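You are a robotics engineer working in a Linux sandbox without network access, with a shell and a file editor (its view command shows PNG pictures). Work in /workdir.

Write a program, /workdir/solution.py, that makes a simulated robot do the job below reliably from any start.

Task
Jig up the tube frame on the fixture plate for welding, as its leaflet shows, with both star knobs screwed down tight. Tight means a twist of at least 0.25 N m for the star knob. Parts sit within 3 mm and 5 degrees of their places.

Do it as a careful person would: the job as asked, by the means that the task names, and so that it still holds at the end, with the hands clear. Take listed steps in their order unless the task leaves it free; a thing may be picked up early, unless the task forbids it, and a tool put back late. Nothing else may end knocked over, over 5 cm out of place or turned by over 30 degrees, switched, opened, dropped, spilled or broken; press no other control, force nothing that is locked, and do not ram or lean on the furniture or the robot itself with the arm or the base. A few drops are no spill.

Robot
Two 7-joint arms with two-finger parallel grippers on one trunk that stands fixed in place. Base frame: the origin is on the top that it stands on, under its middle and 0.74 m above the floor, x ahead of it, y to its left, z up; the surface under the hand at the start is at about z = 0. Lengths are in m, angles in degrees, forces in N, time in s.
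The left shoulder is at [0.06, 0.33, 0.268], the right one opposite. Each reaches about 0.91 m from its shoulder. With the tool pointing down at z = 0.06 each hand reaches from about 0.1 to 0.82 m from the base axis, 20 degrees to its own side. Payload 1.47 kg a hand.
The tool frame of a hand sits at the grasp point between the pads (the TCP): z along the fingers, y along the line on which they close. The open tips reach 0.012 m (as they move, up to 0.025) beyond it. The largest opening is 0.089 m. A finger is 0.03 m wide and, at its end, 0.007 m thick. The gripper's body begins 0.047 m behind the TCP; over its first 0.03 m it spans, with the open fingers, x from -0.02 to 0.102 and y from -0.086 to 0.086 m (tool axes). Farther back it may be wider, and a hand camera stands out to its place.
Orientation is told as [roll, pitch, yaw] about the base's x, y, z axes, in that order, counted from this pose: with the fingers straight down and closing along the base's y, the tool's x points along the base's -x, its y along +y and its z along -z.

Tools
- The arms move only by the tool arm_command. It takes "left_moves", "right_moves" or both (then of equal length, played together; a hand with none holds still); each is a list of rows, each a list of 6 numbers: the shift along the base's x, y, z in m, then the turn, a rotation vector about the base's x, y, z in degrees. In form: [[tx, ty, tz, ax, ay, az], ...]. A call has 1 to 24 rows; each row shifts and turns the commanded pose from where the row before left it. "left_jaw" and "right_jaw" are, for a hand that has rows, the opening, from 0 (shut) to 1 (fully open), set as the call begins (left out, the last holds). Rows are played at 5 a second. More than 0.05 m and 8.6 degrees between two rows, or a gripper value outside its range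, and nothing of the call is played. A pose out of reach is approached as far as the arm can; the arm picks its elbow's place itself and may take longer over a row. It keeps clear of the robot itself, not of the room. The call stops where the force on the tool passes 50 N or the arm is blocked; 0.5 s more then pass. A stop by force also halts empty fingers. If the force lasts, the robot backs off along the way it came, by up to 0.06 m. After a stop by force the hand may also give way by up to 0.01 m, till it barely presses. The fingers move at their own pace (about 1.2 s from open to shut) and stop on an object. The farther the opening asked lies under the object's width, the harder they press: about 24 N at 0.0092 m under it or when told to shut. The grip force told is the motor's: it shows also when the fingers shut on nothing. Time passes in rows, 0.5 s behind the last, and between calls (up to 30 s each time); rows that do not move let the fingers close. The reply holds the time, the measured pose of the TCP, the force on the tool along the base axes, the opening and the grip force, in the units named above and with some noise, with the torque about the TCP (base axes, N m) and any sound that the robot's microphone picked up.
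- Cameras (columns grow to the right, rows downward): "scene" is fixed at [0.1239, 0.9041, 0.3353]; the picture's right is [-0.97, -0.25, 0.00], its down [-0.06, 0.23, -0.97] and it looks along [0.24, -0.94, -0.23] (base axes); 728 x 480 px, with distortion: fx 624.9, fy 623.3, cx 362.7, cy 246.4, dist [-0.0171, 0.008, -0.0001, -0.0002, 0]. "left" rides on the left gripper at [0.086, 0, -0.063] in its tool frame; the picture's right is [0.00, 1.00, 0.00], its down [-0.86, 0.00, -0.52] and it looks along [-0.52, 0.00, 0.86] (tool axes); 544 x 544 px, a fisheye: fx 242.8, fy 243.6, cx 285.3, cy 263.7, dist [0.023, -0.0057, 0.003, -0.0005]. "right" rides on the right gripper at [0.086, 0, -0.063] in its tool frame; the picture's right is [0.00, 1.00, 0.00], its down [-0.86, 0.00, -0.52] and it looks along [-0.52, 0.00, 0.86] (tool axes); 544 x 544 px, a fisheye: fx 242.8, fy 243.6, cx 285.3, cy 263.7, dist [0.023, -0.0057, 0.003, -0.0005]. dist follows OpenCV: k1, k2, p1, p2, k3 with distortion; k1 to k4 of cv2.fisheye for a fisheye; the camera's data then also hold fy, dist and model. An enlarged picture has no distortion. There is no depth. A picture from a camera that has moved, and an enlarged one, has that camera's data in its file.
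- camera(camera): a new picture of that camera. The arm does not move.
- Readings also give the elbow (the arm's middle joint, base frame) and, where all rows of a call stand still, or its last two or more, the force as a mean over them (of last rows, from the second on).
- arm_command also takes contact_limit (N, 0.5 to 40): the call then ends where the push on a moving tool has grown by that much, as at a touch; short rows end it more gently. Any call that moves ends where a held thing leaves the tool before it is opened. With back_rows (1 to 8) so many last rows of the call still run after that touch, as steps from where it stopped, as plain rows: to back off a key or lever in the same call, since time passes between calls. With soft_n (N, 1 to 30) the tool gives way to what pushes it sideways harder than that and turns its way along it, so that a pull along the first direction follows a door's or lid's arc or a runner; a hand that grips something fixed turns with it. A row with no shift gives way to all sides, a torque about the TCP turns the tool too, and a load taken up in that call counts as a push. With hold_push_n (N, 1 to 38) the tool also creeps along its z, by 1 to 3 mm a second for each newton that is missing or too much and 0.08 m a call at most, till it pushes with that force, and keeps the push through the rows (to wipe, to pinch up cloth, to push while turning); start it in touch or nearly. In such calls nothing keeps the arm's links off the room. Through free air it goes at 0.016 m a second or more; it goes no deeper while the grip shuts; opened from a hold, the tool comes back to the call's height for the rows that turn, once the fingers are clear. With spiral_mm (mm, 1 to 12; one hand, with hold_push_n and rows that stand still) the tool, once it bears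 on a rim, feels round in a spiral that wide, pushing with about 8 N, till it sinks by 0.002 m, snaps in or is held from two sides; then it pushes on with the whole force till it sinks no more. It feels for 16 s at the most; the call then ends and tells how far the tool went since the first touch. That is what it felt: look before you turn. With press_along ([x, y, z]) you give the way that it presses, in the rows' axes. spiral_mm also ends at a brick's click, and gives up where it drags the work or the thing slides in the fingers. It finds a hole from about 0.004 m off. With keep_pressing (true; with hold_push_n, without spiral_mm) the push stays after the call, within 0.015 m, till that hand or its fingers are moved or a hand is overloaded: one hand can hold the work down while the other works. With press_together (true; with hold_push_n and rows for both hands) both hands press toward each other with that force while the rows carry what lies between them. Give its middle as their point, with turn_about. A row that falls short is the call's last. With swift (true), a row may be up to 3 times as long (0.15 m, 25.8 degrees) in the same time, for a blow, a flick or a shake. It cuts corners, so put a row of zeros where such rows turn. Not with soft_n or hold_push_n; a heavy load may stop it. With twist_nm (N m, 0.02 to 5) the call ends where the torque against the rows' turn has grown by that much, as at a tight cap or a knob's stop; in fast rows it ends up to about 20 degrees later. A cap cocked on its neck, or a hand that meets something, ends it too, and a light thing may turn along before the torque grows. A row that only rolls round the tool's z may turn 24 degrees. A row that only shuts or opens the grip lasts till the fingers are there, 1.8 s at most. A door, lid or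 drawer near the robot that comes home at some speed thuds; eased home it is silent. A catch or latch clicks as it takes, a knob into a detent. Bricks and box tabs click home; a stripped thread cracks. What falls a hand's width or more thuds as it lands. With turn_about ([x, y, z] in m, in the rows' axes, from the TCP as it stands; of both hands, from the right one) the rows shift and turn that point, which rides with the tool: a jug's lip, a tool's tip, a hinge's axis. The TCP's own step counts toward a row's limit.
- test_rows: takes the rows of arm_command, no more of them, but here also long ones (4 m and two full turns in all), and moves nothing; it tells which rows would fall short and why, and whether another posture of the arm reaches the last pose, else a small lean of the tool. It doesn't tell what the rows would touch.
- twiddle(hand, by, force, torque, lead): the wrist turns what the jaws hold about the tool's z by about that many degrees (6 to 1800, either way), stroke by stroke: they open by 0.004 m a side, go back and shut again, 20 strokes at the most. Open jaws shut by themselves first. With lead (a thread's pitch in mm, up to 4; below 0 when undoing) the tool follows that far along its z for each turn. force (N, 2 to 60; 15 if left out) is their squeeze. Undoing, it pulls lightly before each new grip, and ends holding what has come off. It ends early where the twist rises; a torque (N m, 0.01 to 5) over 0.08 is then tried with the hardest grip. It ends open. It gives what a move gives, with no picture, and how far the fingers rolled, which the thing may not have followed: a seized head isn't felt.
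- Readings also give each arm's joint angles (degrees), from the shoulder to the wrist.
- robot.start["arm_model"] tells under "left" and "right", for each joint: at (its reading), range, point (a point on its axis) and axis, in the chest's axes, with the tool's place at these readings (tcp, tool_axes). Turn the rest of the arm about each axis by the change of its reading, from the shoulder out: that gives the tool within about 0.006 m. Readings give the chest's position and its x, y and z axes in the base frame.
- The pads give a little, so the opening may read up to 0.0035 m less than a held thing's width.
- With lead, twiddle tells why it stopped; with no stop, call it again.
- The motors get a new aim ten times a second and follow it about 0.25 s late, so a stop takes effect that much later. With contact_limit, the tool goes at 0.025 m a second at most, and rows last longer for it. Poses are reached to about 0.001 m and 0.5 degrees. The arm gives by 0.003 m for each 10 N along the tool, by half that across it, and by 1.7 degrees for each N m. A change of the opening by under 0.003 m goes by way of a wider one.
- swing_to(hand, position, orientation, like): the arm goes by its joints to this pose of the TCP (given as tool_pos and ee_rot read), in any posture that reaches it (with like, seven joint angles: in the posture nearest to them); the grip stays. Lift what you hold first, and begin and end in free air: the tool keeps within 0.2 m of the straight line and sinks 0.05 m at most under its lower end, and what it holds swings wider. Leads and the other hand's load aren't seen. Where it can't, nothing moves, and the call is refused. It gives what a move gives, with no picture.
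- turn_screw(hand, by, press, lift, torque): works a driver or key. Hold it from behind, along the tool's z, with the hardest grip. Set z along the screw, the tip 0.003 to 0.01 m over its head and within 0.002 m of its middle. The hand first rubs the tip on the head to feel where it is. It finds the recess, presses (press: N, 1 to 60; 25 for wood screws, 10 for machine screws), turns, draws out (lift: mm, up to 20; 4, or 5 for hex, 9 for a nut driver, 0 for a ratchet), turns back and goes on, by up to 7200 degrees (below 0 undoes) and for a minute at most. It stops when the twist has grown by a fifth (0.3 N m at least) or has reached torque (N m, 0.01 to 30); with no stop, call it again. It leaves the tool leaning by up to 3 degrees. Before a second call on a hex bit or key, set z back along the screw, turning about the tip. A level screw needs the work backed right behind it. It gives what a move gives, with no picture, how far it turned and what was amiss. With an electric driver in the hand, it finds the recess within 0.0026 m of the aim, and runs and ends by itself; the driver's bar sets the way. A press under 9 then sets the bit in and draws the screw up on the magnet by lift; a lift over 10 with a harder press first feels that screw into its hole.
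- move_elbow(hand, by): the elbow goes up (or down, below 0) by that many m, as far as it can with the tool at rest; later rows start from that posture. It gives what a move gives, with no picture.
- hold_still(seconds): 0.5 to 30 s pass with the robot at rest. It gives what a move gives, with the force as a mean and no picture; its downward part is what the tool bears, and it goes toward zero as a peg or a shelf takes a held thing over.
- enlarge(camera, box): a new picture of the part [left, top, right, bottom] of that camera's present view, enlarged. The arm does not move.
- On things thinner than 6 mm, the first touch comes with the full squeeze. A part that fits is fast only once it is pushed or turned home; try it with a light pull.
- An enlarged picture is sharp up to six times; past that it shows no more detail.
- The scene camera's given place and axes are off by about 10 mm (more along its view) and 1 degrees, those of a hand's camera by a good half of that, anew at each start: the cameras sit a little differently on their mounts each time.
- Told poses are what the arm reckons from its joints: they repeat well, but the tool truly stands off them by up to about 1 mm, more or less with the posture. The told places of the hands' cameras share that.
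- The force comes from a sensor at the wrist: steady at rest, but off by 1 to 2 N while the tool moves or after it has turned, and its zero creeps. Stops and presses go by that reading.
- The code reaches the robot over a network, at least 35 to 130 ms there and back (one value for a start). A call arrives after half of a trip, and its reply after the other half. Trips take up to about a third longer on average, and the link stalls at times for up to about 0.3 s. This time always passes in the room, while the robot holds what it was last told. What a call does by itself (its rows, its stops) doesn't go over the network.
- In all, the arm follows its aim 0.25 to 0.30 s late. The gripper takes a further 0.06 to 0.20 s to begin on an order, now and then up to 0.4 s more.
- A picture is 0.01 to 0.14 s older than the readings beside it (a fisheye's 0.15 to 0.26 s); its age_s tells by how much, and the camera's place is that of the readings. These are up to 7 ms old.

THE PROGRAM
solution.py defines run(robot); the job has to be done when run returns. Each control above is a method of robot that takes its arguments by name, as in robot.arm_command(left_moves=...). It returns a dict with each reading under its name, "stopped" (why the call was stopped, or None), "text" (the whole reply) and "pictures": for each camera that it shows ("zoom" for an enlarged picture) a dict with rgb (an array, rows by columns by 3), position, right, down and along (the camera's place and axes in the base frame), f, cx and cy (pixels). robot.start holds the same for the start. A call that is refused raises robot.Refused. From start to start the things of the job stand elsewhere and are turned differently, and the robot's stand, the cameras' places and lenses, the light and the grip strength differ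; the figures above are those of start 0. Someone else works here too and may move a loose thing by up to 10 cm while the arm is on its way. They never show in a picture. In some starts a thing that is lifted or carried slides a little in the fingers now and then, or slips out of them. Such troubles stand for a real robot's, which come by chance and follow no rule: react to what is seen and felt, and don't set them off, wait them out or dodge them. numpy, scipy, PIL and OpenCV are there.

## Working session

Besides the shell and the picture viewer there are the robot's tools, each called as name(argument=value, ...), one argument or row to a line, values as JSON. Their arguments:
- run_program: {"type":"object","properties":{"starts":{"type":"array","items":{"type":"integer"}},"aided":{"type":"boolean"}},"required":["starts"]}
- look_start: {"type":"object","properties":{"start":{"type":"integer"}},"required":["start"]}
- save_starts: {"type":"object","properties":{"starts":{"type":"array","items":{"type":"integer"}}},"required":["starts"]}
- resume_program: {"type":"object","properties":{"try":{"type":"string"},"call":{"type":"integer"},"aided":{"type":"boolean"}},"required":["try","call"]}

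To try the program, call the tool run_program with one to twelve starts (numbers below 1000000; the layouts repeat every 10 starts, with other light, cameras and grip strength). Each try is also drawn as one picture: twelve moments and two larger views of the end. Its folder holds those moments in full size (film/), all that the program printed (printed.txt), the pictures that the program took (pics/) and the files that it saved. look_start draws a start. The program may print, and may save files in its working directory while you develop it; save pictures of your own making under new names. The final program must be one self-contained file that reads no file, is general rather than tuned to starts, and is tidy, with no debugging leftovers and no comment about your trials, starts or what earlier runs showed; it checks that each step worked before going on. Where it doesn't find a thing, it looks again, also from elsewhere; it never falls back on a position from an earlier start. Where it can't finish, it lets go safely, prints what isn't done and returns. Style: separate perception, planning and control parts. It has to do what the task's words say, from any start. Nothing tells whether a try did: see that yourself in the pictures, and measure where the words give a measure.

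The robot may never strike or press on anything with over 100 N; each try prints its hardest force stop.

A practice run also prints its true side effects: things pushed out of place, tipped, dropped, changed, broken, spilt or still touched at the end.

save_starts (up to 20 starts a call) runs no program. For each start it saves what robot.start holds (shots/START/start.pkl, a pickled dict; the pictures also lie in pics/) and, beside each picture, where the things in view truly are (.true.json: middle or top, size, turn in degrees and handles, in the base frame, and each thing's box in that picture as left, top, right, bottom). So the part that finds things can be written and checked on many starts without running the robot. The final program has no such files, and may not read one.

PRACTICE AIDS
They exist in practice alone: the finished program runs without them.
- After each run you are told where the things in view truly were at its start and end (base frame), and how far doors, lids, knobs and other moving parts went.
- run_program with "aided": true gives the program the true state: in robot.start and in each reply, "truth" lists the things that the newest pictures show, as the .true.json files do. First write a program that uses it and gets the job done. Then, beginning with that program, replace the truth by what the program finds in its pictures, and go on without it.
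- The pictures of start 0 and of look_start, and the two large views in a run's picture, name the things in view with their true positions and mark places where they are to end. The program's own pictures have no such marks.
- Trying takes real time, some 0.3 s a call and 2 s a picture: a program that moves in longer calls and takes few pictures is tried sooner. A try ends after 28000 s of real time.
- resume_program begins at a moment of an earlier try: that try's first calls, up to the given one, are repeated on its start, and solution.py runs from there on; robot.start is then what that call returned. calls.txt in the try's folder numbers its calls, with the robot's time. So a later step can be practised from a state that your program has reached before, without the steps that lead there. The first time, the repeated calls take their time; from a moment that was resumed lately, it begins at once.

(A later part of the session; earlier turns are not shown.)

```bash
cd /workdir && cat src/b_perception.py
```

```text
# ======================================================================================
# Perception
# ======================================================================================

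LENS_HALF_ANGLE = 63.0


def camera_pose(picture):
    axes = np.array([picture["right"], picture["down"], picture["along"]], float).T
    pose = np.eye(4)
    pose[:3, :3] = Rotation.from_matrix(axes).as_matrix()
    pose[:3, 3] = picture["position"]
    return pose


def to_pixels(lens, points):
    """Project points given in the camera's frame."""
    x, y, z = points[..., 0], points[..., 1], points[..., 2]
    if lens.get("model") == "fisheye":
        off_axis = np.hypot(x, y) + 1e-12
        angle = np.arctan2(off_axis, z)
        scale = angle * np.polyval([*lens["dist"][::-1], 1.0], angle ** 2) / off_axis
    else:
        scale = 1 / np.maximum(z, 1e-6)
    return np.stack([lens["cx"] - 0.5 + lens["f"] * scale * x,
                     lens["cy"] - 0.5 + lens.get("fy", lens["f"]) * scale * y], -1)


class View:
    """A picture from a hand's camera, with the camera's place and the boxes that screen its view."""

    def __init__(self, picture, camera, tool, opening):
        self.lens = {key: value for key, value in picture.items() if key != "rgb"}
        self.image = np.asarray(picture["rgb"], np.float32)
        self.camera = camera
        self.screens = [(tool, box) for box in hand_boxes(opening)]
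        smooth = cv2.GaussianBlur(self.image, (0, 0), 0.8)
        slopes = np.linalg.norm(np.gradient(smooth, axis=0), axis=2)[self.image.max(2) > 25]
        self.faint_edge = max(2.0, 2.5 * float(np.percentile(slopes, 40)))

    def behind(self, screens):
        """The same view, known to be screened by more boxes."""
        view = copy.copy(self)
        view.screens = self.screens + screens
        return view

    def project(self, points):
        return to_pixels(self.lens, apply(inverse(self.camera), points))

    def colours(self, pixels):
        pixels = pixels.astype(np.float32)
        return cv2.remap(self.image, pixels[..., 0], pixels[..., 1], cv2.INTER_CUBIC,
                         borderMode=cv2.BORDER_REPLICATE)

    def shows(self, points):
        """Which points lie in the picture and not behind a screen."""
        local = apply(inverse(self.camera), points)
        pixels = to_pixels(self.lens, local)
        rows, columns = self.image.shape[:2]
        inside = np.all((pixels > 3) & (pixels < [columns - 4, rows - 4]), axis=-1)
        inside &= local[..., 2] > np.linalg.norm(local, axis=-1) * np.cos(np.radians(LENS_HALF_ANGLE))
        for pose, (low, high) in self.screens:
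            eye = (self.camera[:3, 3] - pose[:3, 3]) @ pose[:3, :3]
            per_ray = 1 / ((points - self.camera[:3, 3]) @ pose[:3, :3] + 1e-12)
            a, b = (low - 0.001 - eye) * per_ray, (high + 0.001 - eye) * per_ray
            enter, leave = np.minimum(a, b).max(-1), np.maximum(a, b).min(-1)
            inside &= ~((enter < leave) & (enter < 1) & (leave > 0))
        return inside

    def from_above(self, centre, reach, z, cell):
        """The level plane at z as a map (rows along y, columns along x): points, colours, validity."""
        steps = np.arange(-round(reach / cell), round(reach / cell) + 1) * cell
        x, y = np.meshgrid(centre[0] + steps, centre[1] + steps)
        points = np.stack([x, y, np.full_like(x, z)], -1)
        coarse = self.shows(points[::3, ::3]).astype(np.uint8)
        valid = cv2.resize(cv2.erode(coarse, np.ones((3, 3))), x.shape, interpolation=cv2.INTER_NEAREST)
        return points, self.colours(self.project(points)), valid > 0

    def pixels_per_metre(self, point):
        return self.lens["f"] / np.linalg.norm(point - self.camera[:3, 3])


def measure_edges(view, edges, pose, window):
    """Find the picture's edge near each visible edge sample, within `window` pixels.

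    Returns the samples, the pixels found, the edges' normals and their strengths.
    """
    points = apply(pose, edges[:, :3])
    to_eye = view.camera[:3, 3] - points
    facing = np.sum(edges[:, 6:9] @ pose[:3, :3].T * to_eye, 1) / np.linalg.norm(to_eye, axis=1)
    keep = (facing > 0.2) & view.shows(points)
    edges, points = edges[keep], points[keep]
    if not len(points):
        return edges, np.zeros((0, 2)), np.zeros((0, 2)), np.zeros(0)
    pixels = view.project(points)
    along = view.project(points + 1e-4 * edges[:, 3:6] @ pose[:3, :3].T) - pixels
    along /= np.linalg.norm(along, axis=1, keepdims=True) + 1e-12
    across = along[:, ::-1] * [1, -1]
    offsets = np.arange(-np.ceil(window) - 2, np.ceil(window) + 2.1, 0.5)
    line = pixels[:, None] + offsets[:, None] * across[:, None]
    profile = sum(view.colours(line + shift * along[:, None]) for shift in (-1, 0, 1)) / 3
    profile = cv2.GaussianBlur(profile, (7, 1), 1.2, borderType=cv2.BORDER_REPLICATE)
    slope = np.linalg.norm(np.gradient(profile, 0.5, axis=1), axis=2)
    before, here, after = slope[:, :-2], slope[:, 1:-1], slope[:, 2:]
    offsets = offsets[1:-1]
    merit = np.sqrt(here) * np.exp(-(offsets / window) ** 2) * ((here >= before) & (here >= after))
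    best = (np.arange(len(points)), merit.argmax(1))
    bend = np.minimum(before[best] - 2 * here[best] + after[best], -1e-6)
    offset = offsets[best[1]] + 0.5 * np.clip((before[best] - after[best]) / (2 * bend), -1, 1)
    return edges, pixels + offset[:, None] * across, across, here[best] * (merit[best] > 0)


@dataclass
class Fit:
    pose: np.ndarray
    support: float = 0.0  # mean share of each side that the pictures bear out
    weakest: float = 0.0  # that share for the worst side
    sides: float = 0.0    # share of the sides that are in view
    views: int = 0        # pictures that bear most of it out

    @property
    def sound(self):
        return self.support > 0.8 and self.weakest > 0.45 and self.sides > 0.7


def fit_edges(views, edges, pose, freedom, slack=0.003):
    """Move a model from `pose`, at most about `slack` off, onto the pictures' edges.

    `freedom` is the spread allowed in each of the model's own shifts (m) and turns (degrees).
    """
    spread = np.r_[freedom[:3], np.radians(freedom[3:])]
    step = np.zeros(6)

    def misses(step, found):
        moved = pose @ small_pose(step * spread)
        return np.concatenate([np.sum((view.project(apply(moved, samples[:, :3])) - pixels) * normals, 1)
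                               for view, (samples, pixels, normals, _) in zip(views, found)])

    for narrowing in (1.0, 0.7, 0.45, 0.25, 0.1, 0.0, 0.0):
        moved = pose @ small_pose(step * spread)
        scales = [view.pixels_per_metre(moved[:3, 3]) for view in views]
        floors = [max(1.0, 0.0003 * scale) for scale in scales]
        windows = [max(1.8 * floor, narrowing * slack * scale) for floor, scale in zip(floors, scales)]
        found = [measure_edges(view, edges, moved, window) for view, window in zip(views, windows)]
        counts = [len(each[0]) for each in found]
        sides = np.concatenate([each[0][:, 9] for each in found])
        if np.sum(sides >= 0) < 8:
            return Fit(moved)
        clear = np.concatenate([each[3] / view.faint_edge for view, each in zip(views, found)])
        trust = np.clip(clear / 2, 0, 1) ** 2 * np.where(sides < 0, 0.3, 1.0)
        soft = np.repeat(windows, counts) / 3.5
        miss = misses(step, found)
        slopes = np.stack([(misses(step + 1e-3 * unit, found) - miss) / 1e-3 for unit in np.eye(6)], 1)
        change = np.zeros(6)
        for _ in range(4):
            weight = trust / (soft ** 2 + (miss + slopes @ change) ** 2)
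            change = np.linalg.solve(slopes.T * weight @ slopes + np.eye(6), -slopes.T @ (weight * miss) - step)
        step = step + change
    borne_out = (np.abs(miss + slopes @ change) < np.repeat(floors, counts)) & (clear > 1)
    all_sides = np.unique(edges[edges[:, 9] >= 0, 9])
    shares = [borne_out[sides == side].mean() for side in all_sides if np.sum(sides == side) > 2] or [0.0]
    owners = np.repeat(np.arange(len(views)), counts)
    agreeing = sum(np.sum(borne_out & (owners == k) & (sides >= 0)) > 0.5 * np.sum(edges[:, 9] >= 0)
                   for k in range(len(views)))
    return Fit(pose @ small_pose(step * spread), np.mean(shares), min(shares), len(shares) / len(all_sides), agreeing)


def refit(views, edges, pose, freedom, tries=16):
    """Like fit_edges, but from other starts as well where the first leaves doubt."""
    best, chance = fit_edges(views, edges, pose, freedom), np.random.default_rng(0)
    for _ in range(tries):
        if best.support > 0.94:
            break
        step = chance.normal(size=6) * np.r_[freedom[:3], np.radians(freedom[3:])]
        fit = fit_edges(views, edges, pose @ small_pose(step), freedom)
        if fit.support * fit.sides > best.support * best.sides + 0.03:
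            best = fit
    return best


def is_colour(name, colours):
    red, green, blue = np.moveaxis(colours, -1, 0) + 1
    if name == "steel":
        return (blue > 0.78 * red) & (blue > 70) & (green < 1.25 * red)
    if name == "red":
        return green < 0.55 * red
    if name == "yellow":
        return (np.minimum(red, green) - blue > 0.44 * np.maximum(red, green)) & (green > 60)
    if name == "paper":
        return (blue > 0.74 * np.maximum(red, green)) & (green > 90)
    return (blue > 0.75 * red) & (green < 1.2 * red) & (green < 100)


def match_outlines(view, outlines, colour, yaws, centre, reach, z, cell, most):
    """Level poses at which the outlines run along edges and enclose the colour, best first."""
    points, colours, valid = view.from_above(centre, reach, z, cell)
    along_y, along_x = np.gradient(cv2.GaussianBlur(colours, (0, 0), 0.7), axis=(0, 1))
    xx, yy, xy = np.sum(along_x ** 2, 2), np.sum(along_y ** 2, 2), np.sum(along_x * along_y, 2)
    maps = [cv2.GaussianBlur(part * valid / (xx + yy + 16), (0, 0), 0.7) for part in (xx - yy, 2 * xy)]
    maps.append(np.float32(is_colour(colour, colours) & valid))
    spots, normals, sides = (np.concatenate(part) for part in zip(*(walk_outline(o, 1.5 * cell) for o in outlines)))
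    weights = np.bincount(sides)[sides] ** -0.6
    weights /= weights.sum()
    inner = (spots - 0.003 * normals)[::2]
    margin, size = int(np.linalg.norm(spots, axis=1).max() / cell) + 3, len(valid)
    maps = [np.pad(each, margin) for each in maps]

    def gather(image, places, factors):
        total = np.zeros((size, size), np.float32)
        for (i, j), factor in zip(np.rint(places / cell).astype(int) + margin, factors):
            cv2.scaleAdd(image[j:j + size, i:i + size], factor, total, dst=total)
        return total

    best, best_yaw = np.zeros((size, size), np.float32), np.zeros((size, size))
    for yaw in yaws:
        turn = make_pose(yaw=yaw)[:2, :2].T
        twice = 2 * (np.arctan2(normals[:, 1], normals[:, 0]) + np.radians(yaw))
        score = gather(maps[0], spots @ turn, weights * np.cos(twice))
        score += gather(maps[1], spots @ turn, weights * np.sin(twice))
        score *= gather(maps[2], inner @ turn, np.full(len(inner), 1 / len(inner)))
        best_yaw[score > best] = yaw
        best = np.maximum(best, score)
    poses = []
    while len(poses) < most and best.max() > 0.25:
        j, i = np.unravel_index(best.argmax(), best.shape)
        poses.append(make_pose(*points[j, i], yaw=best_yaw[j, i]))
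        covered = np.float32(0.7 * spots @ poses[-1][:2, :2].T / cell + [i, j])
        cv2.fillConvexPoly(best, np.rint(cv2.convexHull(covered)).astype(np.int32), 0)
    return poses


def yellow_discs(view, centre, reach, z, cell):
    """Round yellow patches on the level plane at z: (middle, radius)."""
    points, colours, valid = view.from_above(centre, reach, z, cell)
    patches = cv2.findContours(np.uint8(is_colour("yellow", colours) & valid), cv2.RETR_EXTERNAL, cv2.CHAIN_APPROX_NONE)
    for patch in patches[0]:
        (i, j), radius = cv2.minEnclosingCircle(patch)
        if cv2.contourArea(patch) > 0.6 * np.pi * radius ** 2:
            yield points[0, 0] + [i * cell, j * cell, 0], radius * cell


def find_plate(view):
    """The plate's pose in one picture, by its rings and holes, or None."""
    discs = yellow_discs(view, view.camera[:2, 3], 0.5, PLATE_HEIGHT, 0.0015)
    seen = np.array([complex(*middle[:2]) for middle, radius in discs if abs(radius - RING_RADIUS) < 0.004])
    rings, matches = RINGS @ [1, 1j], []
    for (a, b), (p, q) in itertools.product(itertools.permutations(seen, 2), itertools.combinations(rings, 2)):
        turn = (b - a) / (q - p)
        if abs(abs(turn) - 1) < 0.12 and turn.real > 0:
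            gaps = np.abs(a + turn * (rings[:, None] - p) - seen).min(1)
            matches.append((np.minimum(gaps, 0.015).sum(), a - turn * p, turn))
    for _, middle, turn in sorted(matches, key=lambda match: match[0])[:6]:
        pose = make_pose(middle.real, middle.imag, PLATE_HEIGHT, yaw=np.angle(turn, deg=True))
        pose = along_sight(view, pose, view.camera[2, 3] + (PLATE_HEIGHT - view.camera[2, 3]) / abs(turn))
        for slack in (0.006, 0.003):
            fit = fit_edges([view], PLATE_EDGES, pose, (0.02, 0.02, 0.02, 3, 3, 5), slack)
            pose = fit.pose
        if fit.support > 0.6 and fit.views:
            return pose
    return None


def calibrate(views, plates):
    """From several views of the plate: the camera's true pose in its told one, and the plate's."""
    holes = [apply(plate, HOLES) for plate in plates]
    shown = [view.shows(points) for view, points in zip(views, holes)]
    pixels = [view.project(points[keep]) for view, points, keep in zip(views, holes, shown)]

    def misses(guess):
        error, plate = small_pose(guess[:6]), make_pose(*guess[6:9], yaw=np.degrees(guess[9]))
        return np.concatenate([
            (to_pixels(view.lens, apply(inverse(view.camera @ error) @ plate, HOLES[keep])) - seen).ravel()
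            for view, keep, seen in zip(views, shown, pixels)])

    guess = np.r_[np.zeros(6), plates[0][:3, 3], np.radians(yaw_of(plates[0]))]
    result = least_squares(misses, guess, x_scale=0.001)
    plate = make_pose(*result.x[6:9], yaw=np.degrees(result.x[9]))
    return small_pose(result.x[:6]), plate, np.sqrt(np.mean(result.fun ** 2))


def find_leaflet_feet(views, plate):
    """Rows of (x, y): where the free table beyond the plate ends at the foot of a leaflet."""
    ends = []
    for view in views:
        points, colours, valid = view.from_above(plate[:2, 3], 0.6, 0.0, 0.005)
        beyond = np.abs(points[0, :, 0] - plate[0, 3] - 0.27) < 0.13
        paper = cv2.morphologyEx(np.uint8(is_colour("paper", colours)), cv2.MORPH_OPEN, np.ones((5, 1))) > 0
        free = np.cumprod((valid & ~paper)[:, beyond], axis=1).sum(1)
        ends.append(points[0, beyond, 0][0] + 0.005 * (free - 1))
    return np.c_[minimum_filter1d(np.max(ends, axis=0), 3), points[:, 0, 1]]


def has_colour(view, kind, pose):
    """Whether the top face at this pose has the kind's colour."""
    points, normals, _ = walk_outline(kind.face, 0.003)
    points = apply(pose, np.c_[points - 0.003 * normals, np.zeros(len(points))])
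    points = points[view.shows(points)]
    return len(points) > 0 and is_colour(kind.colour, view.colours(view.project(points)[None])).mean() > 0.6


# Freedoms of a fit: shifts along, then turns about, the thing's own axes.
ANY_HEIGHT = (0.01, 0.01, 0.01, 0.01, 0.01, 10)
AT_REST = (0.003, 0.003, 0.0003, 0.01, 0.01, 2)
IN_HAND = (0.004, 0.001, 0.002, 0.3, 2, 0.5)
RECKONING = (0.001, 0.001, 0.001, 0.2, 0.2, 0.2)


def along_sight(view, pose, z):
    """The pose moved along the camera's line of sight to the height z."""
    eye, moved = view.camera[:3, 3], pose.copy()
    moved[:3, 3] = eye + (pose[:3, 3] - eye) * (z - eye[2]) / (pose[2, 3] - eye[2])
    return moved


def propose_parts(view, kind, centre, reach, z, most):
    """Rough poses of upright parts of a kind with their tops near the height z."""
    cell = 0.003 if kind.radius > 0.05 else 0.0015
    yaws = np.arange(0, 360 / kind.turns, np.degrees(1.5 * cell / kind.radius)) if kind.turns else [0.0]
    return match_outlines(view, [kind.face], kind.colour, yaws, centre, reach, z, cell, most)


def find_upright_pins(views, centre, reach):
    """Pins by their yellow caps, where two views agree on a cap's place and size."""
    rays = [(number, view.camera[:3, 3], middle - view.camera[:3, 3], radius) for number, view in enumerate(views)
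            for middle, radius in yellow_discs(view, centre, reach, 0.05, 0.001) if 0.005 < radius < 0.011]
    caps = []
    for (a, eye_a, ray_a, size_a), (b, eye_b, ray_b, size_b) in itertools.combinations(rays, 2):
        spans = np.linalg.lstsq(np.c_[ray_a, -ray_b], eye_b - eye_a, rcond=None)[0]
        ends = np.array([eye_a + spans[0] * ray_a, eye_b + spans[1] * ray_b])
        sized = np.all(np.abs(spans * [size_a, size_b] - 0.0073) < 0.0015)
        if a != b and sized and np.linalg.norm(ends[0] - ends[1]) < 0.002 and 0.04 < ends[0, 2] < 0.085:
            caps.append(ends.mean(0))
    found = []
    while caps:
        same = np.linalg.norm(np.array(caps) - caps[0], axis=1) < 0.008
        found.append(Fit(make_pose(*np.mean(np.array(caps)[same], axis=0)), 1.0, 1.0, 1.0, 2))
        caps = [cap for cap, taken in zip(caps, same) if not taken]
    return found


def find_parts(views, kind, centre, reach, floors):
    """Upright parts of a kind within `reach` of `centre`; two views or more fix their heights."""
    if kind is PIN:
        return find_upright_pins(views, centre, reach)
    found = []
    for view, floor in itertools.product(views, floors):
        for rough in propose_parts(view, kind, centre, reach, floor + kind.height, 8):
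            if any(np.linalg.norm(along_sight(view, rough, f.pose[2, 3])[:2, 3] - f.pose[:2, 3]) < 0.012 for f in found):
                continue
            first = fit_edges([view], kind.edges, rough, ANY_HEIGHT, 0.004)
            if first.support < 0.7:
                continue
            for shift in (0, 0.006, -0.006, 0.012, -0.012):
                fit = fit_edges(views, kind.edges, along_sight(view, first.pose, rough[2, 3] + shift), ANY_HEIGHT)
                if fit.sound and fit.views > 1 and has_colour(view, kind, fit.pose):
                    found.append(fit)
                    break
    return found


def distinct(parts_and_fits):
    """Of findings that share a spot, keep the best."""
    kept = []
    for part, _ in sorted(parts_and_fits, key=lambda pair: -pair[1].support - pair[1].weakest):
        if not any(np.linalg.norm(other.cloud - part.pose[:3, 3], axis=1).min() < 0.004 for other in kept):
            kept.append(part)
    return kept
```

```bash
cd /workdir && cat src/c_planning.py src/d_control.py
```

```text
# ======================================================================================
# Planning
# ======================================================================================

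YAW_RANGE = {"left": (-50, 300), "right": (-300, 50)}
ARM_FEET = ((0.06, 0.33), (0.06, -0.33))
FINGER_GAP = 0.003       # beside a part, as the fingers come down
RELEASE_GAP = 0.002      # beside a part, as they let go
GUSSET_SETBACK = 0.017   # a gusset is set down this far short of its corner, which has no room for a finger
TRAVEL_HEIGHT = 0.103    # of the lowest point of the hand and its load


@dataclass
class Transfer:
    """A way to move a part: the tool's pose in the part's frame, and where to take and put it."""
    grasp: np.ndarray
    take: np.ndarray
    put: np.ndarray


def fixed_obstacles(plate, leaflet_feet):
    """Points on the plate with its studs, on the arms' feet, on the leaning leaflets and behind them."""
    studs = [cover(circle(radius) + stud, z) for stud in STUDS
             for radius, z in ((0.0081, 0.005), (0.005, 0.015), (0.005, 0.03), (0.005, STUD_HEIGHT))]
    clouds = [apply(plate, np.vstack([cover(PLATE_OUTLINE, 0, 0.005), *studs]))]
    back = leaflet_feet[:, 0].max()
    for z in np.arange(0.003, 0.26, 0.008):
        clouds += [np.c_[circle(0.063, 48) + foot, np.full(48, z)] for foot in ARM_FEET]
        clouds.append(np.c_[np.minimum(leaflet_feet[:, 0] + 0.72 * z, back), leaflet_feet[:, 1],
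                            np.full(len(leaflet_feet), z)])
    return np.vstack(clouds)


def clearance(tool, opening, obstacles):
    """The hand's gap to the obstacles, leaving aside those that the finger tips stay above."""
    tips = apply(tool, [[x, 0, finger_reach(opening)] for x in (-0.0155, 0.0155)])[:, 2].min()
    near = obstacles[np.linalg.norm(obstacles - apply(tool, [0.02, 0, -0.09]), axis=1) < 0.16]
    local, gap = apply(inverse(tool), near), 0.02
    for low, high in np.vstack([hand_boxes(opening), CAMERA_BOXES]):
        lowest = apply(tool, list(itertools.product(*zip(low, high))))[:, 2].min()
        finger = high[2] > 0
        points = local[near[:, 2] > (tips if finger else lowest - 0.02)]
        beyond = np.maximum(low - points, points - high)
        gaps = np.linalg.norm(np.maximum(beyond, 0), axis=1) + np.minimum(beyond.max(1), 0)
        gap = gaps.min(initial=gap if finger else min(gap, lowest))
    return gap


def crowding(tool, opening, obstacles):
    return (max(0.0, 0.008 - clearance(tool, opening, obstacles)) / 0.001) ** 2


def opening_for(kind, tool, obstacles):
    """An opening that shares the room beside a part between both faces of the fingers."""
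    room = FINGER_GAP + clearance(tool, kind.width + 2 * FINGER_GAP, obstacles)
    return kind.width + 2 * np.clip(room / 2, 0.0018, FINGER_GAP)


def alike(part):
    """The poses in which a part looks the same."""
    count = part.kind.turns or 12
    return [part.pose @ make_pose(yaw=360 * k / count) for k in range(count)]


def grasps(kind):
    """Poses of the tool in a part's frame, each with what it costs in steadiness."""
    long = kind.radius > 0.05
    shifts = (0, 0.018, -0.018, 0.036, -0.036, 0.05, -0.05) if long else (0,)
    leans = (0, 12, -12, 24, -24, 36, -36) if long else (0,)
    middle = (kind.outline[:, 1].min() + kind.outline[:, 1].max()) / 2
    for shift, lean, turn in itertools.product(shifts, leans, (0, 180) if kind.turns % 2 else (0,)):
        depth = kind.grip_depth - 0.0155 * abs(np.sin(np.radians(lean)))
        tips = make_pose(shift, middle, -depth, pitch=lean, yaw=turn)
        yield tips @ make_pose(z=finger_reach(kind.width)) @ FINGERS_DOWN, 200 * abs(shift) + 0.8 * abs(lean)


def stances_for(tool, side):
    """The stances that give a tool pose within the wrist's range."""
    low, high = YAW_RANGE[side]
    stance = stance_of(tool, (low + high) / 2)
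    return [stance] if low <= stance[5] <= high else []


def plan_transfers(part, place, obstacles, side, yaw):
    """Ways to move a part to its place, best first."""
    kind, options = part.kind, []
    for grasp, cost in grasps(kind):
        takes, puts = ([(crowding(pose @ grasp, kind.width + 2 * gap, obstacles), stance)
                        for pose in alike(where) for stance in stances_for(pose @ grasp, side)]
                       for where, gap in ((part, FINGER_GAP), (place, RELEASE_GAP)))
        for (take_cost, take), (put_cost, put) in itertools.product(takes, puts):
            turning = 0.02 * (abs(take[5] - yaw) + abs(put[5] - take[5]))
            if kind is KNOB:  # leave the wrist room to start the thread
                turning += 0.2 * (YAW_RANGE[side][1] - put[5])
            options.append((cost + take_cost + put_cost + turning, Transfer(grasp, take, put)))
    return [transfer for _, transfer in sorted(options, key=lambda option: option[0])]


def plan_gusset_push(gusset, place, obstacles, side, yaw):
    """Ways to push a gusset home with shut fingers, best first: (first stance, last stance)."""
    behind, options = GUSSET.outline[:, 1].min() - 0.007, []
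    for across, turn in itertools.product((-0.009, -0.006, 0.006, 0.009), (0, 180)):
        z = finger_reach(0) - GUSSET.grip_depth + 0.001
        first = gusset.pose @ make_pose(across, behind - 0.003, z, yaw=turn) @ FINGERS_DOWN
        last = place.pose @ make_pose(across, behind + 0.004, z, yaw=turn) @ FINGERS_DOWN
        options += [(crowding(first, 0, obstacles) + 0.02 * abs(stance[5] - yaw), stance, stance_of(last, stance[5]))
                    for stance in stances_for(first, side)]
    return [option[1:] for option in sorted(options, key=lambda option: option[0])]


def descent(kind, goal, place):
    """Stances that lower a part to its goal in short legs; a tube keeps off the pins till the last."""
    legs = [raised(goal, kind.entry + height) for height in (0.009, 0.0065, 0.004, 0.0015)]
    if kind in (LONG_TUBE, SHORT_TUBE):
        legs += [raised(goal, height) for height in (0.0215, 0.012, 0.003)]
        legs = [leg + np.r_[place.pose[:3, 1] * 0.0003, 0, 0, 0] for leg in legs]
        return legs + [raised(goal, -0.001) - np.r_[place.pose[:3, 1] * 0.0003, 0, 0, 0]]
    return legs + [raised(goal, -0.001)]


def aloft(stance, load=0.0):
    """The stance at travelling height, with a load that hangs this far below the finger tips."""
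    return raised(stance, TRAVEL_HEIGHT + finger_reach(0.02) + load - stance[2])


def route(start, end):
    """The way of an empty hand: up to travelling height, across, and down."""
    return [aloft(stance) for stance in (start, end) if stance[2] < aloft(stance)[2] - 0.003] + [end]


def carrying_route(kind, take, put):
    """The way of a loaded hand; it turns near the plate, where a long part has room to swing."""
    start, end = (aloft(stance, kind.length - kind.grip_depth) for stance in (take, put))
    return [start, np.r_[(start[:3] + end[:3]) / 2, start[3:]], end, raised(put, kind.entry + 0.013)]


def calibration_stances(plate, side):
    """Stances whose cameras see the whole plate from different sides and slants."""
    sign = 1 if side == "left" else -1
    stances = []
    for pitch, yaw in ((25, 0), (0, 90), (25, 90), (0, 180)):
        offset = make_pose(yaw=sign * yaw)[:3, 0] * (0.045 - 0.0015 * pitch)
        stances.append(np.r_[plate[:3, 3] + offset + [0, 0, 0.16], 0, pitch, sign * yaw])
    return stances


def survey_stances(plate, side):
    """Stances that look over the table on one side of the plate."""
    sign = 1 if side == "left" else -1
    x, y = plate[:2, 3]
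    return [np.array([x + dx, y + sign * dy, 0.2, 0, 0, 0])
            for dx, dy in ((-0.03, 0.17), (0.14, 0.17), (0.14, 0.32), (0.0, 0.34))]


def viewing_stances(eye, obstacles, side, yaw):
    """Stances with room around them that put the hand's camera at a point, the least turn first."""
    low, high = YAW_RANGE[side]
    for turn in sorted([yaw, *range(low + 5, high, 45)], key=lambda turn: abs(turn - yaw)):
        stance = np.r_[eye - apply(tool_pose([0, 0, 0, 0, 0, turn]), CAMERA_PLACE), 0, 0, turn]
        if clearance(tool_pose(stance), FULL_OPENING, obstacles) > 0.015:
            yield stance


def eyes_around(spot, radius, height, count=4):
    return [np.r_[spot[:2] + offset, height] for offset in circle(radius, 2 * count)[1::2]]


def rest_stance(plate, side):
    sign = 1 if side == "left" else -1
    return np.array([0.36, plate[1, 3] + sign * 0.4, 0.28, 0, 0, 0])


def misplacement(part, pose):
    """How far a pose is from a part's: in metres, and in degrees of turn or tilt."""
    offset = inverse(part.pose) @ pose
    turn = abs(wrap(yaw_of(offset), 360 / part.kind.turns)) if part.kind in (LONG_TUBE, SHORT_TUBE, GUSSET, BAR) else 0
    return np.linalg.norm(offset[:3, 3]), max(turn, tilt_of(offset))


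# ======================================================================================
# Control
# ======================================================================================

STILL = [0.0] * 6
MOST_ROWS = 24


class Mishap(Exception):
    """A step did not go as planned."""


class Arm:
    """One arm with its hand and camera. Its stances are told in the frame that both arms share."""

    def __init__(self, robot, side):
        self.robot, self.side = robot, side
        self.reply = robot.start
        self.frame = np.eye(4)      # the shared frame, as this arm reckons it
        self.yaw = self.reading("ee_rot")[2]
        self.mount = inverse(self.tool) @ camera_pose(robot.start["pictures"][side])
        self.mount_error = np.eye(4)
        self.lens = robot.start["pictures"][side]
        self.home = {"position": self.reading("tool_pos").tolist(), "orientation": self.reading("ee_rot").tolist(),
                     "like": self.reading("joint angles").tolist()}

    def reading(self, name):
        return np.asarray(self.reply[f"{self.side}_{name}"], float)

    @property
    def tool(self):
        return inverse(self.frame) @ tool_pose(np.r_[self.reading("tool_pos"), self.reading("ee_rot")])

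    @property
    def stance(self):
        return stance_of(self.tool, self.yaw)

    @property
    def opening(self):
        return float(self.reading("opening"))

    def waypoints(self, stances, step, turn):
        """The way from the present stance through the given ones, cut into short steps."""
        way = [self.stance]
        for stance in stances:
            change = stance - way[-1]
            count = int(max(np.linalg.norm(change[:3]) / step, np.linalg.norm(change[3:]) / turn)) + 1
            way += list(np.linspace(way[-1], stance, count + 1)[1:])
        return way

    def rows(self, way):
        poses = [self.frame @ tool_pose(stance) for stance in way]
        return [np.r_[b[:3, 3] - a[:3, 3], Rotation.from_matrix(b[:3, :3] @ a[:3, :3].T).as_rotvec(degrees=True)].tolist()
                for a, b in zip(poses, poses[1:])]

    def command(self, rows, opening=None, **options):
        """Play rows; returns why they were stopped, if they were."""
        if opening is not None:
            options[f"{self.side}_jaw"] = float(np.clip(opening / FULL_OPENING, 0, 1))
        self.reply = self.robot.arm_command(**{f"{self.side}_moves": rows}, **options)
        return self.reply["stopped"]

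    def can_reach(self, *stances):
        rows = self.rows(self.waypoints(stances, 1.0, 90))
        return f"{self.side} hand would fall short" not in self.robot.test_rows(**{f"{self.side}_moves": rows})

    def follow(self, stances, step, rest=0, opening=None, **options):
        """Go through the stances and stand for `rest` rows; returns why that was stopped, if it was."""
        way = self.waypoints(stances, step, 8.0)
        way += [way[-1]] * rest
        for first in range(0, len(way) - 1, MOST_ROWS):
            leg = way[first:first + MOST_ROWS + 1]
            stopped = self.command(self.rows(leg), None if first else opening, **options)
            self.yaw = (min(stance[5] for stance in leg) + max(stance[5] for stance in leg)) / 2
            self.yaw = self.stance[5]
            if stopped:
                return stopped
        return None

    def move(self, *stances, step=0.04, rest=0, opening=None):
        """Go through free air."""
        stopped = self.follow(stances, step, rest, opening)
        if stopped or np.linalg.norm(self.stance[:3] - stances[-1][:3]) > 0.01:
            log("MOVE", S(self.stance), S(stances[-1]), self.reading("contact_force"), self.reading("joint angles"))
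            raise Mishap(f"the {self.side} arm did not get through: {stopped}")

    def feel(self, *stances, force=5.0):
        """Go slowly, making up at each stance for the arm's lag; returns whether a touch ended it."""
        return any(self.follow([stance], 0.005, contact_limit=force) for stance in stances)

    def travel(self, stance, opening=None, rest=0):
        """Take the empty hand up to travelling height, across, and to the stance."""
        self.move(*route(self.stance, stance), opening=opening, rest=rest)

    @property
    def wound_up(self):
        """Whether the shoulder's joints have wandered toward their ends."""
        return np.abs(self.reading("joint angles")[[0, 2]]).max() > 125

    def unwind(self):
        """Go up, and swing back into the posture that the arm began in."""
        self.follow([raised(self.stance, 0.28 - self.stance[2])], 0.04)
        self.reply = self.robot.swing_to(hand=self.side, **self.home)
        self.yaw = self.home["orientation"][2]

    def grip(self, opening):
        self.command([STILL], opening)

    def twiddle(self, twist):
        """Screw on what the jaws hold, for a while; returns whether it came tight."""
        self.reply = self.robot.twiddle(hand=self.side, by=1800, lead=THREAD_PITCH_MM, torque=twist)
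        return "torque asked" in (self.reply["stopped"] or "")

    def view(self, picture):
        return View(picture, inverse(self.frame) @ camera_pose(picture) @ self.mount_error, self.tool, self.opening)

    def look(self):
        return self.view(self.robot.camera(camera=self.side)["pictures"][self.side])

    def look_at(self, point, radius):
        """A picture of what lies within the radius of a point, enlarged where that is small."""
        local = apply(inverse(self.tool @ self.mount @ self.mount_error), point)
        half = max(45.0, self.lens["f"] * radius / np.linalg.norm(local))
        column, row = to_pixels(self.lens, local)
        box = [round(float(edge)) for edge in (column - half, row - half, column + half, row + half)]
        if half > 130 or min(box) < 0 or max(box) > len(self.lens["rgb"]):
            return self.look()
        return self.view(self.robot.enlarge(camera=self.side, box=box)["pictures"]["zoom"])
```

```bash
cd /workdir && cat src/e_job.py src/z_dev.py dev/build.py dev/common.py
```

```text
# ======================================================================================
# The job
# ======================================================================================

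RACK_FLOORS = {GUSSET: 0.012, WASHER: 0.012}
TIGHTENING_TWIST = 0.4


class Job:
    def __init__(self, robot):
        self.robot = robot
        self.arms = {side: Arm(robot, side) for side in ("left", "right")}
        self.busy = None
        self.plate = None
        self.fixed = None
        self.loose = []
        self.placed = []

    # ---- getting ready

    def use(self, side):
        """The arm on that side, with the other one out of its way."""
        if self.busy and self.arms[self.busy].wound_up:
            log("UNWIND", self.arms[self.busy].reading("joint angles"))
            self.arms[self.busy].unwind()
        if side != self.busy:
            other = "left" if side == "right" else "right"
            self.arms[other].travel(rest_stance(self.plate, other))
            self.busy = side
        return self.arms[side]

    def side_of(self, part):
        return "left" if part.pose[1, 3] > self.plate[1, 3] else "right"

    def prepare(self):
        left = self.arms["left"]
        self.plate = find_plate(left.view(self.robot.start["pictures"]["left"]))
        views = self.calibrate("left", True) + self.survey("left")
        views += self.calibrate("right", False) + self.survey("right")
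        self.feet = find_leaflet_feet(views, self.plate)
        self.fixed = fixed_obstacles(self.plate, self.feet)

    def calibrate(self, side, leading):
        arm, views, plates = self.use(side), [], []
        for stance in calibration_stances(self.plate, side):
            arm.travel(stance, rest=3)
            view = arm.look()
            plate = find_plate(view)
            if plate is not None:
                views.append(view)
                plates.append(plate)
        arm.mount_error, plate, miss = calibrate(views, plates)
        log("calibrated", side, P(arm.mount_error), P(plate), miss, len(views))
        if leading:
            self.plate = plate
        arm.frame = plate @ inverse(self.plate)
        for view in views:
            view.camera = inverse(arm.frame) @ view.camera @ arm.mount_error
        return views

    def survey(self, side):
        """Look over one side of the table and note the loose parts there."""
        arm, views = self.use(side), []
        stances = survey_stances(self.plate, side)
        for stance in stances:
            arm.travel(stance, opening=FULL_OPENING, rest=3)
            views.append(arm.look())
        centre = np.mean(stances, axis=0)[:2] - [0.03, 0]
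        found = [(Part(kind, fit.pose), fit) for kind in KINDS
                 for fit in find_parts(views, kind, centre, 0.3, [RACK_FLOORS.get(kind, 0.0)])]
        parts = [part for part in distinct(found) if self.side_of(part) == side and not self.is_placed(part)]
        log("survey", side, [(part.kind.name[-3:], *np.round(1e3 * part.pose[:3, 3]).astype(int).tolist()) for part in parts])
        self.loose = [part for part in self.loose if self.side_of(part) != side] + parts
        return views

    def go_to_see(self, arm, eye):
        """Bring the arm's camera to a point; returns whether that could be done."""
        for stance in viewing_stances(eye, self.obstacles(), arm.side, arm.stance[5]):
            if arm.can_reach(*route(arm.stance, stance)):
                arm.travel(stance, opening=FULL_OPENING, rest=3)
                return True
        return False

    def is_placed(self, part):
        return any(np.linalg.norm(other.cloud - part.pose[:3, 3], axis=1).min() < 0.008 for other in self.placed)

    def obstacles(self, but=None):
        return np.vstack([self.fixed] + [part.cloud for part in self.loose + self.placed if part is not but])

    def screens(self):
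        stud = (np.array([-0.006, -0.006, 0]), np.array([0.006, 0.006, STUD_HEIGHT]))
        return [part.screen for part in self.placed] + [(self.plate @ make_pose(*spot), stud) for spot in STUDS]

    # ---- moving one part

    def plan(self, arm, part, place):
        kind, refused = part.kind, set()
        for transfer in plan_transfers(part, place, self.obstacles(part), arm.side, arm.stance[5]):
            take, put = transfer.take, transfer.put
            if take.tobytes() in refused:
                continue
            way = route(arm.stance, take)
            if arm.can_reach(*way, *carrying_route(kind, take, put), put):
                log("plan", kind.name, S(take), S(put), "clear",
                    [round(1e3 * float(clearance(tool_pose(s), kind.width + 2 * g, self.obstacles(part))), 1)
                     for s, g in ((take, FINGER_GAP), (put, RELEASE_GAP))], len(refused))
                return transfer
            if not arm.can_reach(*way):
                refused.add(take.tobytes())
        raise Mishap(f"the {kind.name} is out of reach")

    def take(self, arm, part, transfer):
        kind, take = part.kind, transfer.take
        opening = opening_for(kind, tool_pose(take), self.obstacles(part))
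        arm.travel(raised(take, kind.grip_depth + 0.035), opening=opening, rest=3)
        expected = tool_pose(take) @ inverse(transfer.grasp)
        view = arm.look_at(expected[:3, 3], kind.radius + 0.015)
        fit = refit([view], kind.edges, expected, AT_REST, 6)
        log("  before grasp", P(inverse(expected) @ fit.pose), F(fit)[3], round(opening, 4))
        if not fit.sound:
            raise Mishap(f"the {kind.name} is not where it was")
        take = stance_of(fit.pose @ transfer.grasp, take[5])
        arm.move(raised(take, kind.grip_depth + 0.01))
        arm.feel(*(raised(take, kind.grip_depth + height) for height in (0.006, 0.002)), take)
        log("  down", S(arm.stance - take), bool(arm.reply["stopped"]), arm.reading("contact_force"))
        if arm.stance[2] - take[2] > 0.002:
            raise Mishap(f"the fingers met something on their way to the {kind.name}")
        arm.grip(0)
        if abs(arm.opening - kind.width) > 0.003:
            raise Mishap(f"the fingers missed the {kind.name}")
        self.loose.remove(part)
        arm.move(raised(arm.stance, kind.shank + 0.005), step=0.01)

    def aim(self, arm, kind, transfer):
        """See the held part and the plate together; returns the stance that brings one to its place on the other."""
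        expected = arm.tool @ inverse(transfer.grasp)
        telling = np.array([0, 0, -kind.length / 2])
        if kind in (LONG_TUBE, SHORT_TUBE):
            telling[0] = np.sign(transfer.grasp[0, 0]) * (kind.radius - 0.015)
        views = [arm.look(), arm.look_at(apply(expected, telling), min(kind.radius, 0.02) + 0.018)]
        held = refit(views if kind.radius > 0.05 else views[1:], kind.edges, expected, IN_HAND)
        log("  in hand", P(inverse(expected) @ held.pose), F(held)[3])
        screens = self.screens() + [Part(kind, held.pose).screen]
        plate = fit_edges([view.behind(screens) for view in views], PLATE_EDGES, self.plate, RECKONING, 0.0015)
        target = plate.pose @ inverse(self.plate) @ tool_pose(transfer.put) @ inverse(transfer.grasp)
        log("  local plate", np.round(1e3 * (target - tool_pose(transfer.put) @ inverse(transfer.grasp))[:3, 3], 2),
            P(inverse(self.plate) @ plate.pose)[1:], F(plate)[3])
        return stance_of(target @ inverse(held.pose) @ arm.tool, transfer.put[5])

    def lower(self, arm, place, goal):
        kind, legs = place.kind, descent(place.kind, goal, place)
        errors = []
        for leg in legs:
            stopped = arm.feel(leg)
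            errors.append(np.round(1e3 * (arm.stance - leg)[:2], 1).tolist())
            if stopped:
                break
        log("  lowered", errors[:-1], S(arm.stance - goal), bool(arm.reply["stopped"]), arm.reading("contact_force"))
        if kind is KNOB:
            return
        if arm.stance[2] - goal[2] > 0.0015 and kind is not GUSSET:
            arm.command([STILL] * 6, hold_push_n=10, spiral_mm=2)
            log("  pushed home", S(arm.stance - goal), arm.reading("contact_force"), arm.reply["stopped"])
        if arm.stance[2] - goal[2] > 0.002:
            raise Mishap(f"the {kind.name} did not go down into its place")

    def release(self, arm, kind):
        arm.grip(kind.width + 2 * RELEASE_GAP)
        arm.move(raised(arm.stance, 0.055), step=0.015, rest=3)

    def inspect(self, arm, place):
        view = arm.look_at(place.pose[:3, 3], place.kind.radius + 0.015)
        screens = self.screens()[:-2] if place.kind in (WASHER, KNOB) else self.screens()
        pose = place.pose
        if place.kind is KNOB:
            pose = max((fit_edges([view], KNOB.edges, pose @ make_pose(yaw=yaw), AT_REST) for yaw in range(0, 51, 10)),
                       key=lambda fit: fit.support).pose
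        fit = refit([view.behind(screens)], place.kind.edges, pose, AT_REST, 6)
        log("  inspect", P(inverse(place.pose) @ fit.pose), F(fit)[3])
        return fit.pose

    def push_gusset(self, arm, gusset, place):
        for first, last in plan_gusset_push(gusset, place, self.obstacles(), arm.side, arm.stance[5]):
            if arm.can_reach(first, last):
                break
        arm.grip(0)
        arm.move(raised(first, 0.055), raised(first, 0.018))
        arm.feel(raised(first, 0.014), raised(first, 0.01), first)
        log("  behind", S(arm.stance - first), bool(arm.reply["stopped"]), arm.reading("contact_force"))
        arm.feel(last, force=4)
        log("  pushed", S(arm.stance - last), bool(arm.reply["stopped"]), arm.reading("contact_force"))
        back = arm.stance + 0.2 * (first - last)
        arm.move(back, raised(back, 0.06), step=0.015, rest=3)

    def screw_down(self, arm, goal, axis):
        first = arm.stance
        turns = np.arange(0, YAW_RANGE[arm.side][0] + 20 - first[5], -15)
        way = [stance_of(axis @ make_pose(yaw=turn) @ inverse(axis) @ arm.tool, first[5] + turn) for turn in turns]
        stopped = arm.follow(way, 0.01, hold_push_n=5, twist_nm=0.3)
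        log("  started", S(arm.stance - first), stopped, arm.reading("contact_force"), arm.reading("moment"))
        here = arm.stance
        held = arm.feel(raised(here, 0.005), force=8)
        log("  pull", S(arm.stance - first), bool(held), arm.reading("contact_force"))
        arm.move(np.r_[axis[:2, 3], here[2] + 0.001, 0, 0, here[5]])
        for _ in range(4):
            if arm.twiddle(TIGHTENING_TWIST):
                break
        log("  twiddled", S(arm.stance - goal), arm.reply["stopped"], arm.reading("moment"))
        arm.grip(0)
        before = arm.stance, arm.reading("moment"), arm.opening
        stopped = arm.follow([before[0] - [0, 0, 0, 0, 0, turn] for turn in range(1, 16)], 0.01, twist_nm=0.3)
        log("  twist", before[1:], S(arm.stance - before[0]), stopped, arm.reading("moment"))

    def fit(self, place):
        kind = place.kind
        part = min((part for part in self.loose if part.kind is kind),
                   key=lambda part: np.linalg.norm(part.pose[:2, 3] - self.plate[:2, 3]))
        arm = self.use(self.side_of(part))
        first = Part(kind, place.pose @ make_pose(y=-GUSSET_SETBACK)) if kind is GUSSET else place
        transfer = self.plan(arm, part, first)
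        self.take(arm, part, transfer)
        arm.move(*carrying_route(kind, arm.stance, transfer.put), step=0.03, rest=3)
        goal = self.aim(arm, kind, transfer)
        self.lower(arm, first, goal)
        if kind is KNOB:
            self.screw_down(arm, goal, make_pose(*place.pose[:3, 3]))
        self.release(arm, kind)
        seen = self.inspect(arm, first)
        if kind is GUSSET:
            self.push_gusset(arm, Part(kind, seen), place)
            seen = self.inspect(arm, place)
        self.placed.append(Part(kind, seen))

    def places(self):
        return [Part(place.kind, self.plate @ place.pose) for place in leaflet_places()]


import base64, pickle, time, traceback
STATE = None
LOG = open("log.txt", "a")
def log(*a):
    print(ROBOT.n, round(ROBOT.t), *a, file=LOG, flush=True)
def P(pose):
    return np.round(pose[:3,3]*1e3,2).tolist(), round(float(yaw_of(pose)),2), round(float(tilt_of(pose)),2)
def F(ft): return (*P(ft.pose),'sup %.2f weak %.2f sides %.2f views %d'%(ft.support,ft.weakest,ft.sides,ft.views))
def S(s): return np.round(np.r_[s[:3]*1e3,s[3:]],1).tolist()
class Counting:
    def __init__(s, robot):
        s.robot, s.start, s.Refused, s.n, s.t = robot, robot.start, robot.Refused, 0, 0
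    def __getattr__(s, name):
        def call(**k):
            s.n += 1
            r = getattr(s.robot, name)(**k)
            s.t = r.get("t", s.t)
            extra = [l for l in r["text"].split("\n") if not l.startswith(("left_", "right_", "chest", "t:", "truth", "left joints", "right joints", "stopped in")) and l]
            if extra and name in ("arm_command", "twiddle"): log("TEXT", name, extra)
            return r
        return call
def dump(job, k):
    st = dict(k=k, n=ROBOT.n, busy=job.busy, plate=job.plate, foot=job.feet,
              loose=[(p.kind.name, p.pose) for p in job.loose], placed=[(p.kind.name, p.pose) for p in job.placed],
              arms={s: (a.frame, a.yaw, a.mount, a.mount_error, {x: y for x, y in a.lens.items() if x != "rgb"}) for s, a in job.arms.items()})
    pickle.dump(st, open(f"state_{k:02d}.pkl", "wb"))
def restore(robot):
    st = pickle.loads(base64.b64decode(STATE))
    job = Job.__new__(Job); by = {k.name: k for k in KINDS}
    job.robot, job.busy, job.plate, job.fixed = robot, st["busy"], st["plate"], fixed_obstacles(st["plate"], st["foot"])
    job.loose, job.placed = ([Part(by[n], p) for n, p in st[x]] for x in ("loose", "placed"))
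    job.feet = st["foot"]; job.arms = {}; robot.n = st["n"]
    for s, v in st["arms"].items():
        a = job.arms[s] = Arm.__new__(Arm)
        a.robot, a.side, a.reply = robot, s, robot.start
        a.frame, a.yaw, a.mount, a.mount_error, a.lens = v; a.lens["rgb"] = np.zeros((544, 544, 3))
    return job, st["k"]
def run(robot):
    global ROBOT
    ROBOT = robot = Counting(robot)
    try:
        if STATE: job, k0 = restore(robot)
        else:
            job, k0 = Job(robot), 0
            job.prepare()
        for k, place in list(enumerate(job.places()))[k0:]:
            dump(job, k); log("STEP", k, place.kind.name)
            try:
                job.fit(place)
            except (Mishap, ValueError) as e:
                log("MISHAP", e)
                arm = job.arms[job.busy]
                if arm.opening > 0.005: arm.grip(place.kind.width + 0.005)
                arm.move(raised(arm.stance, 0.06), rest=3); arm.look()
                if "left the tool" in str(e):
                    log("DROP at", S(arm.stance)); r = robot.hold_still(seconds=3)
                    for stance in calibration_stances(job.plate, arm.side):
                        arm.travel(stance, opening=FULL_OPENING, rest=3); arm.look()
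                    job.survey(arm.side)
                    log("TRUTH", [(t["name"], t["centre"], t["yaw"], t["tilt"]) for t in robot.camera(camera="scene").get("truth", []) if t["name"] == place.kind.name])
                elif "not where" in str(e) or "empty" in str(e): job.survey(arm.side)
    except (Exception, SystemExit):
        log(traceback.format_exc())
import sys,glob,base64,pickle
src=''.join(open(f).read() for f in sorted(glob.glob('/workdir/src/[a-y]_*.py')))
if 'final' not in sys.argv:
    dev=open('/workdir/src/z_dev.py').read()
    if len(sys.argv)>1:
        b=open(sys.argv[1],'rb').read(); dev=dev.replace('STATE = None','STATE = %r'%base64.b64encode(b).decode()); print('resume at call',pickle.loads(b)['n'])
    src+=dev
    for f in sys.argv[2:]: src+=open(f).read()
compile(src,'solution.py','exec'); open('/workdir/solution.py','w').write(src)
import sys, json, pickle, glob, time, os
src=''.join(open(f).read() for f in sorted(glob.glob('/workdir/src/[a-y]_*.py')))
exec(compile(src,'/workdir/dev/_all.py','exec'))
open('/workdir/dev/_all.py','w').write(src)
def loadpic(f):
    d=json.load(open(f[:-4]+'.json')); d={k:(np.array(v) if isinstance(v,list) else v) for k,v in d.items()}
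    d['rgb']=cv2.imread(f)[:,:,::-1].copy(); return d
def mount_of(s,h):
    d=pickle.load(open(f'/workdir/shots/{s%10}/start.pkl','rb'))
    return inverse(tool_pose(np.r_[d[h+'_tool_pos'],d[h+'_ee_rot']]))@camera_pose(d['pictures'][h])
def mkview(p,mount,err=np.eye(4),opening=0.0887):
    c=camera_pose(p); return View(p,c@err,c@inverse(mount),opening)
def draw(view,items,scale=2):
    im=cv2.resize(view.image[:,:,::-1].clip(0,255).astype(np.uint8),None,fx=scale,fy=scale,interpolation=cv2.INTER_CUBIC)
    for edges,pose,col in items:
        pts,_,_,_=measure_edges(view,edges,pose,2)
        if len(pts):
            for u in view.project(apply(pose,pts[:,:3])):
                cv2.circle(im,tuple(np.rint(((u+0.5)*scale-0.5)*8).astype(int).tolist()),8,col,-1,cv2.LINE_AA,3)
    return im
def P(pose):
    return np.round(pose[:3,3]*1e3,2).tolist(), round(float(yaw_of(pose)),2), round(float(tilt_of(pose)),2)
def F(ft): return (*P(ft.pose),'sup %.2f weak %.2f sides %.2f views %d'%(ft.support,ft.weakest,ft.sides,ft.views))
def runviews(run):
    st=pickle.load(open(sorted(glob.glob(f'/workdir/runs/{run}/state_*.pkl'))[0],'rb'))
    def V(name,side=None,op=0.0887):
        side=side or name.split('_')[1]; frame,yaw,mount,err,lens=st['arms'][side]
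        p=loadpic(f'/workdir/runs/{run}/pics/{name}.png'); c=inverse(frame)@camera_pose(p); return View(p,c@err,c@inverse(mount),op)
    return st,V
def grid(ims,n,f='/workdir/dev/a.png',sz=None):
    if sz: ims=[cv2.resize(i,(sz,sz),interpolation=cv2.INTER_AREA) for i in ims]
    while len(ims)%n: ims.append(ims[0]*0)
    cv2.imwrite(f,np.vstack([np.hstack(ims[i:i+n]) for i in range(0,len(ims),n)]))
BY={k.name:k for k in KINDS}
def load_drop(f):
    d=pickle.load(open(f,'rb')); vs=[]
    for lens,png,cam,tool in d['views']:
        vs.append(View(dict(lens,rgb=cv2.imdecode(png,1)),cam,tool,0.0887))
    d['views']=vs; d['kind']=BY[d['kind']]
    for k in ('loose','placed'): d[k]=[Part(BY[n],p) for n,p in d[k]]
    return d
def bgr(v): return v.image[:,:,::-1].clip(0,255).astype(np.uint8).copy()
```

```bash
cd /workdir && cat dev/drops.py && ls runs/015_start*/drop_* | wc -l && nproc && free -g && python3 -c "import cv2, numpy, scipy; print(cv2.__version__, numpy.__version__, scipy.__version__)"
```

```text
def run(robot):
    global ROBOT
    ROBOT = robot = Counting(robot)
    rng = np.random.default_rng(int(1e4 * robot.start["left_tool_pos"][0]) + int(time.time()) % 1000)
    try:
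        job = Job(robot); job.prepare()
        k0 = int(rng.choice([0, 0, 2, 6, 6, 8, 10, 10, 12, 14])); log("K0", k0)
        for k, place in enumerate(job.places()):
            dump(job, k); log("STEP", k, place.kind.name); kind = place.kind
            try:
                if k < k0:
                    for _ in range(3):
                        try: job.fit(place); break
                        except Mishap as e:
                            log("MISHAP", e); arm = job.arms[job.busy]
                            if arm.opening > 0.005: arm.grip(kind.width + 0.005)
                            arm.move(raised(arm.stance, 0.06), rest=3)
                            record(job, arm, kind, k, "natural"); job.survey(arm.side)
                    continue
                part = min((p for p in job.loose if p.kind is kind), key=lambda p: np.linalg.norm(p.pose[:2, 3] - job.plate[:2, 3]))
                arm = job.use(job.side_of(part))
                tr = job.plan(arm, part, Part(kind, place.pose @ make_pose(y=-GUSSET_SETBACK)) if kind is GUSSET else place)
                job.take(arm, part, tr)
                way = arm.waypoints(carrying_route(kind, arm.stance, tr.put), 0.03, 8.0)
                cut = int(rng.integers(3, min(len(way) - 2, 16)))
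                stopped = arm.follow(way[1:cut + 1], 0.035)
                if not stopped: arm.follow(way[cut + 1:cut + 3], 0.035, opening=FULL_OPENING)
                record(job, arm, kind, k, "natural" if stopped else "made")
            except (Mishap, ValueError) as e:
                log("MISHAP", e); arm = job.arms[job.busy]
                if arm.opening > 0.005: arm.grip(kind.width + 0.005)
                arm.move(raised(arm.stance, 0.06), rest=3)
    except (Exception, SystemExit):
        log(traceback.format_exc())
def record(job, arm, kind, k, how):
    spot = np.r_[arm.stance[:2], 0.03]; views = []; truth = {}
    for eye in eyes_around(spot, 0.08, 0.24):
        if job.go_to_see(arm, eye):
            views += [arm.look(), arm.look_at(spot, 0.09)]
    truth = ROBOT.camera(camera=arm.side).get("truth", [])
    mine = [(t["centre"], t["yaw"], t["tilt"]) for t in truth if t["name"] == kind.name]
    log("DROP", how, kind.name, S(arm.stance)[:2], np.round(spot, 3), sorted(mine, key=lambda t: np.linalg.norm(t[0][:2] - spot[:2]))[:2])
    pickle.dump(dict(kind=kind.name, how=how, spot=spot, truth=truth, plate=job.plate, feet=job.feet,
        loose=[(p.kind.name, p.pose) for p in job.loose], placed=[(p.kind.name, p.pose) for p in job.placed],
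        views=[(v.lens, cv2.imencode(".png", v.image.astype(np.uint8))[1], v.camera, v.screens[0][0]) for v in views]), open(f"drop_{k:02d}_{ROBOT.n}.pkl", "wb"))
85
2
               total        used        free      shared  buff/cache   available
Mem:               3           0           3           0           0           3
Swap:              0           0           0
4.12.0 2.3.5 1.16.1
```

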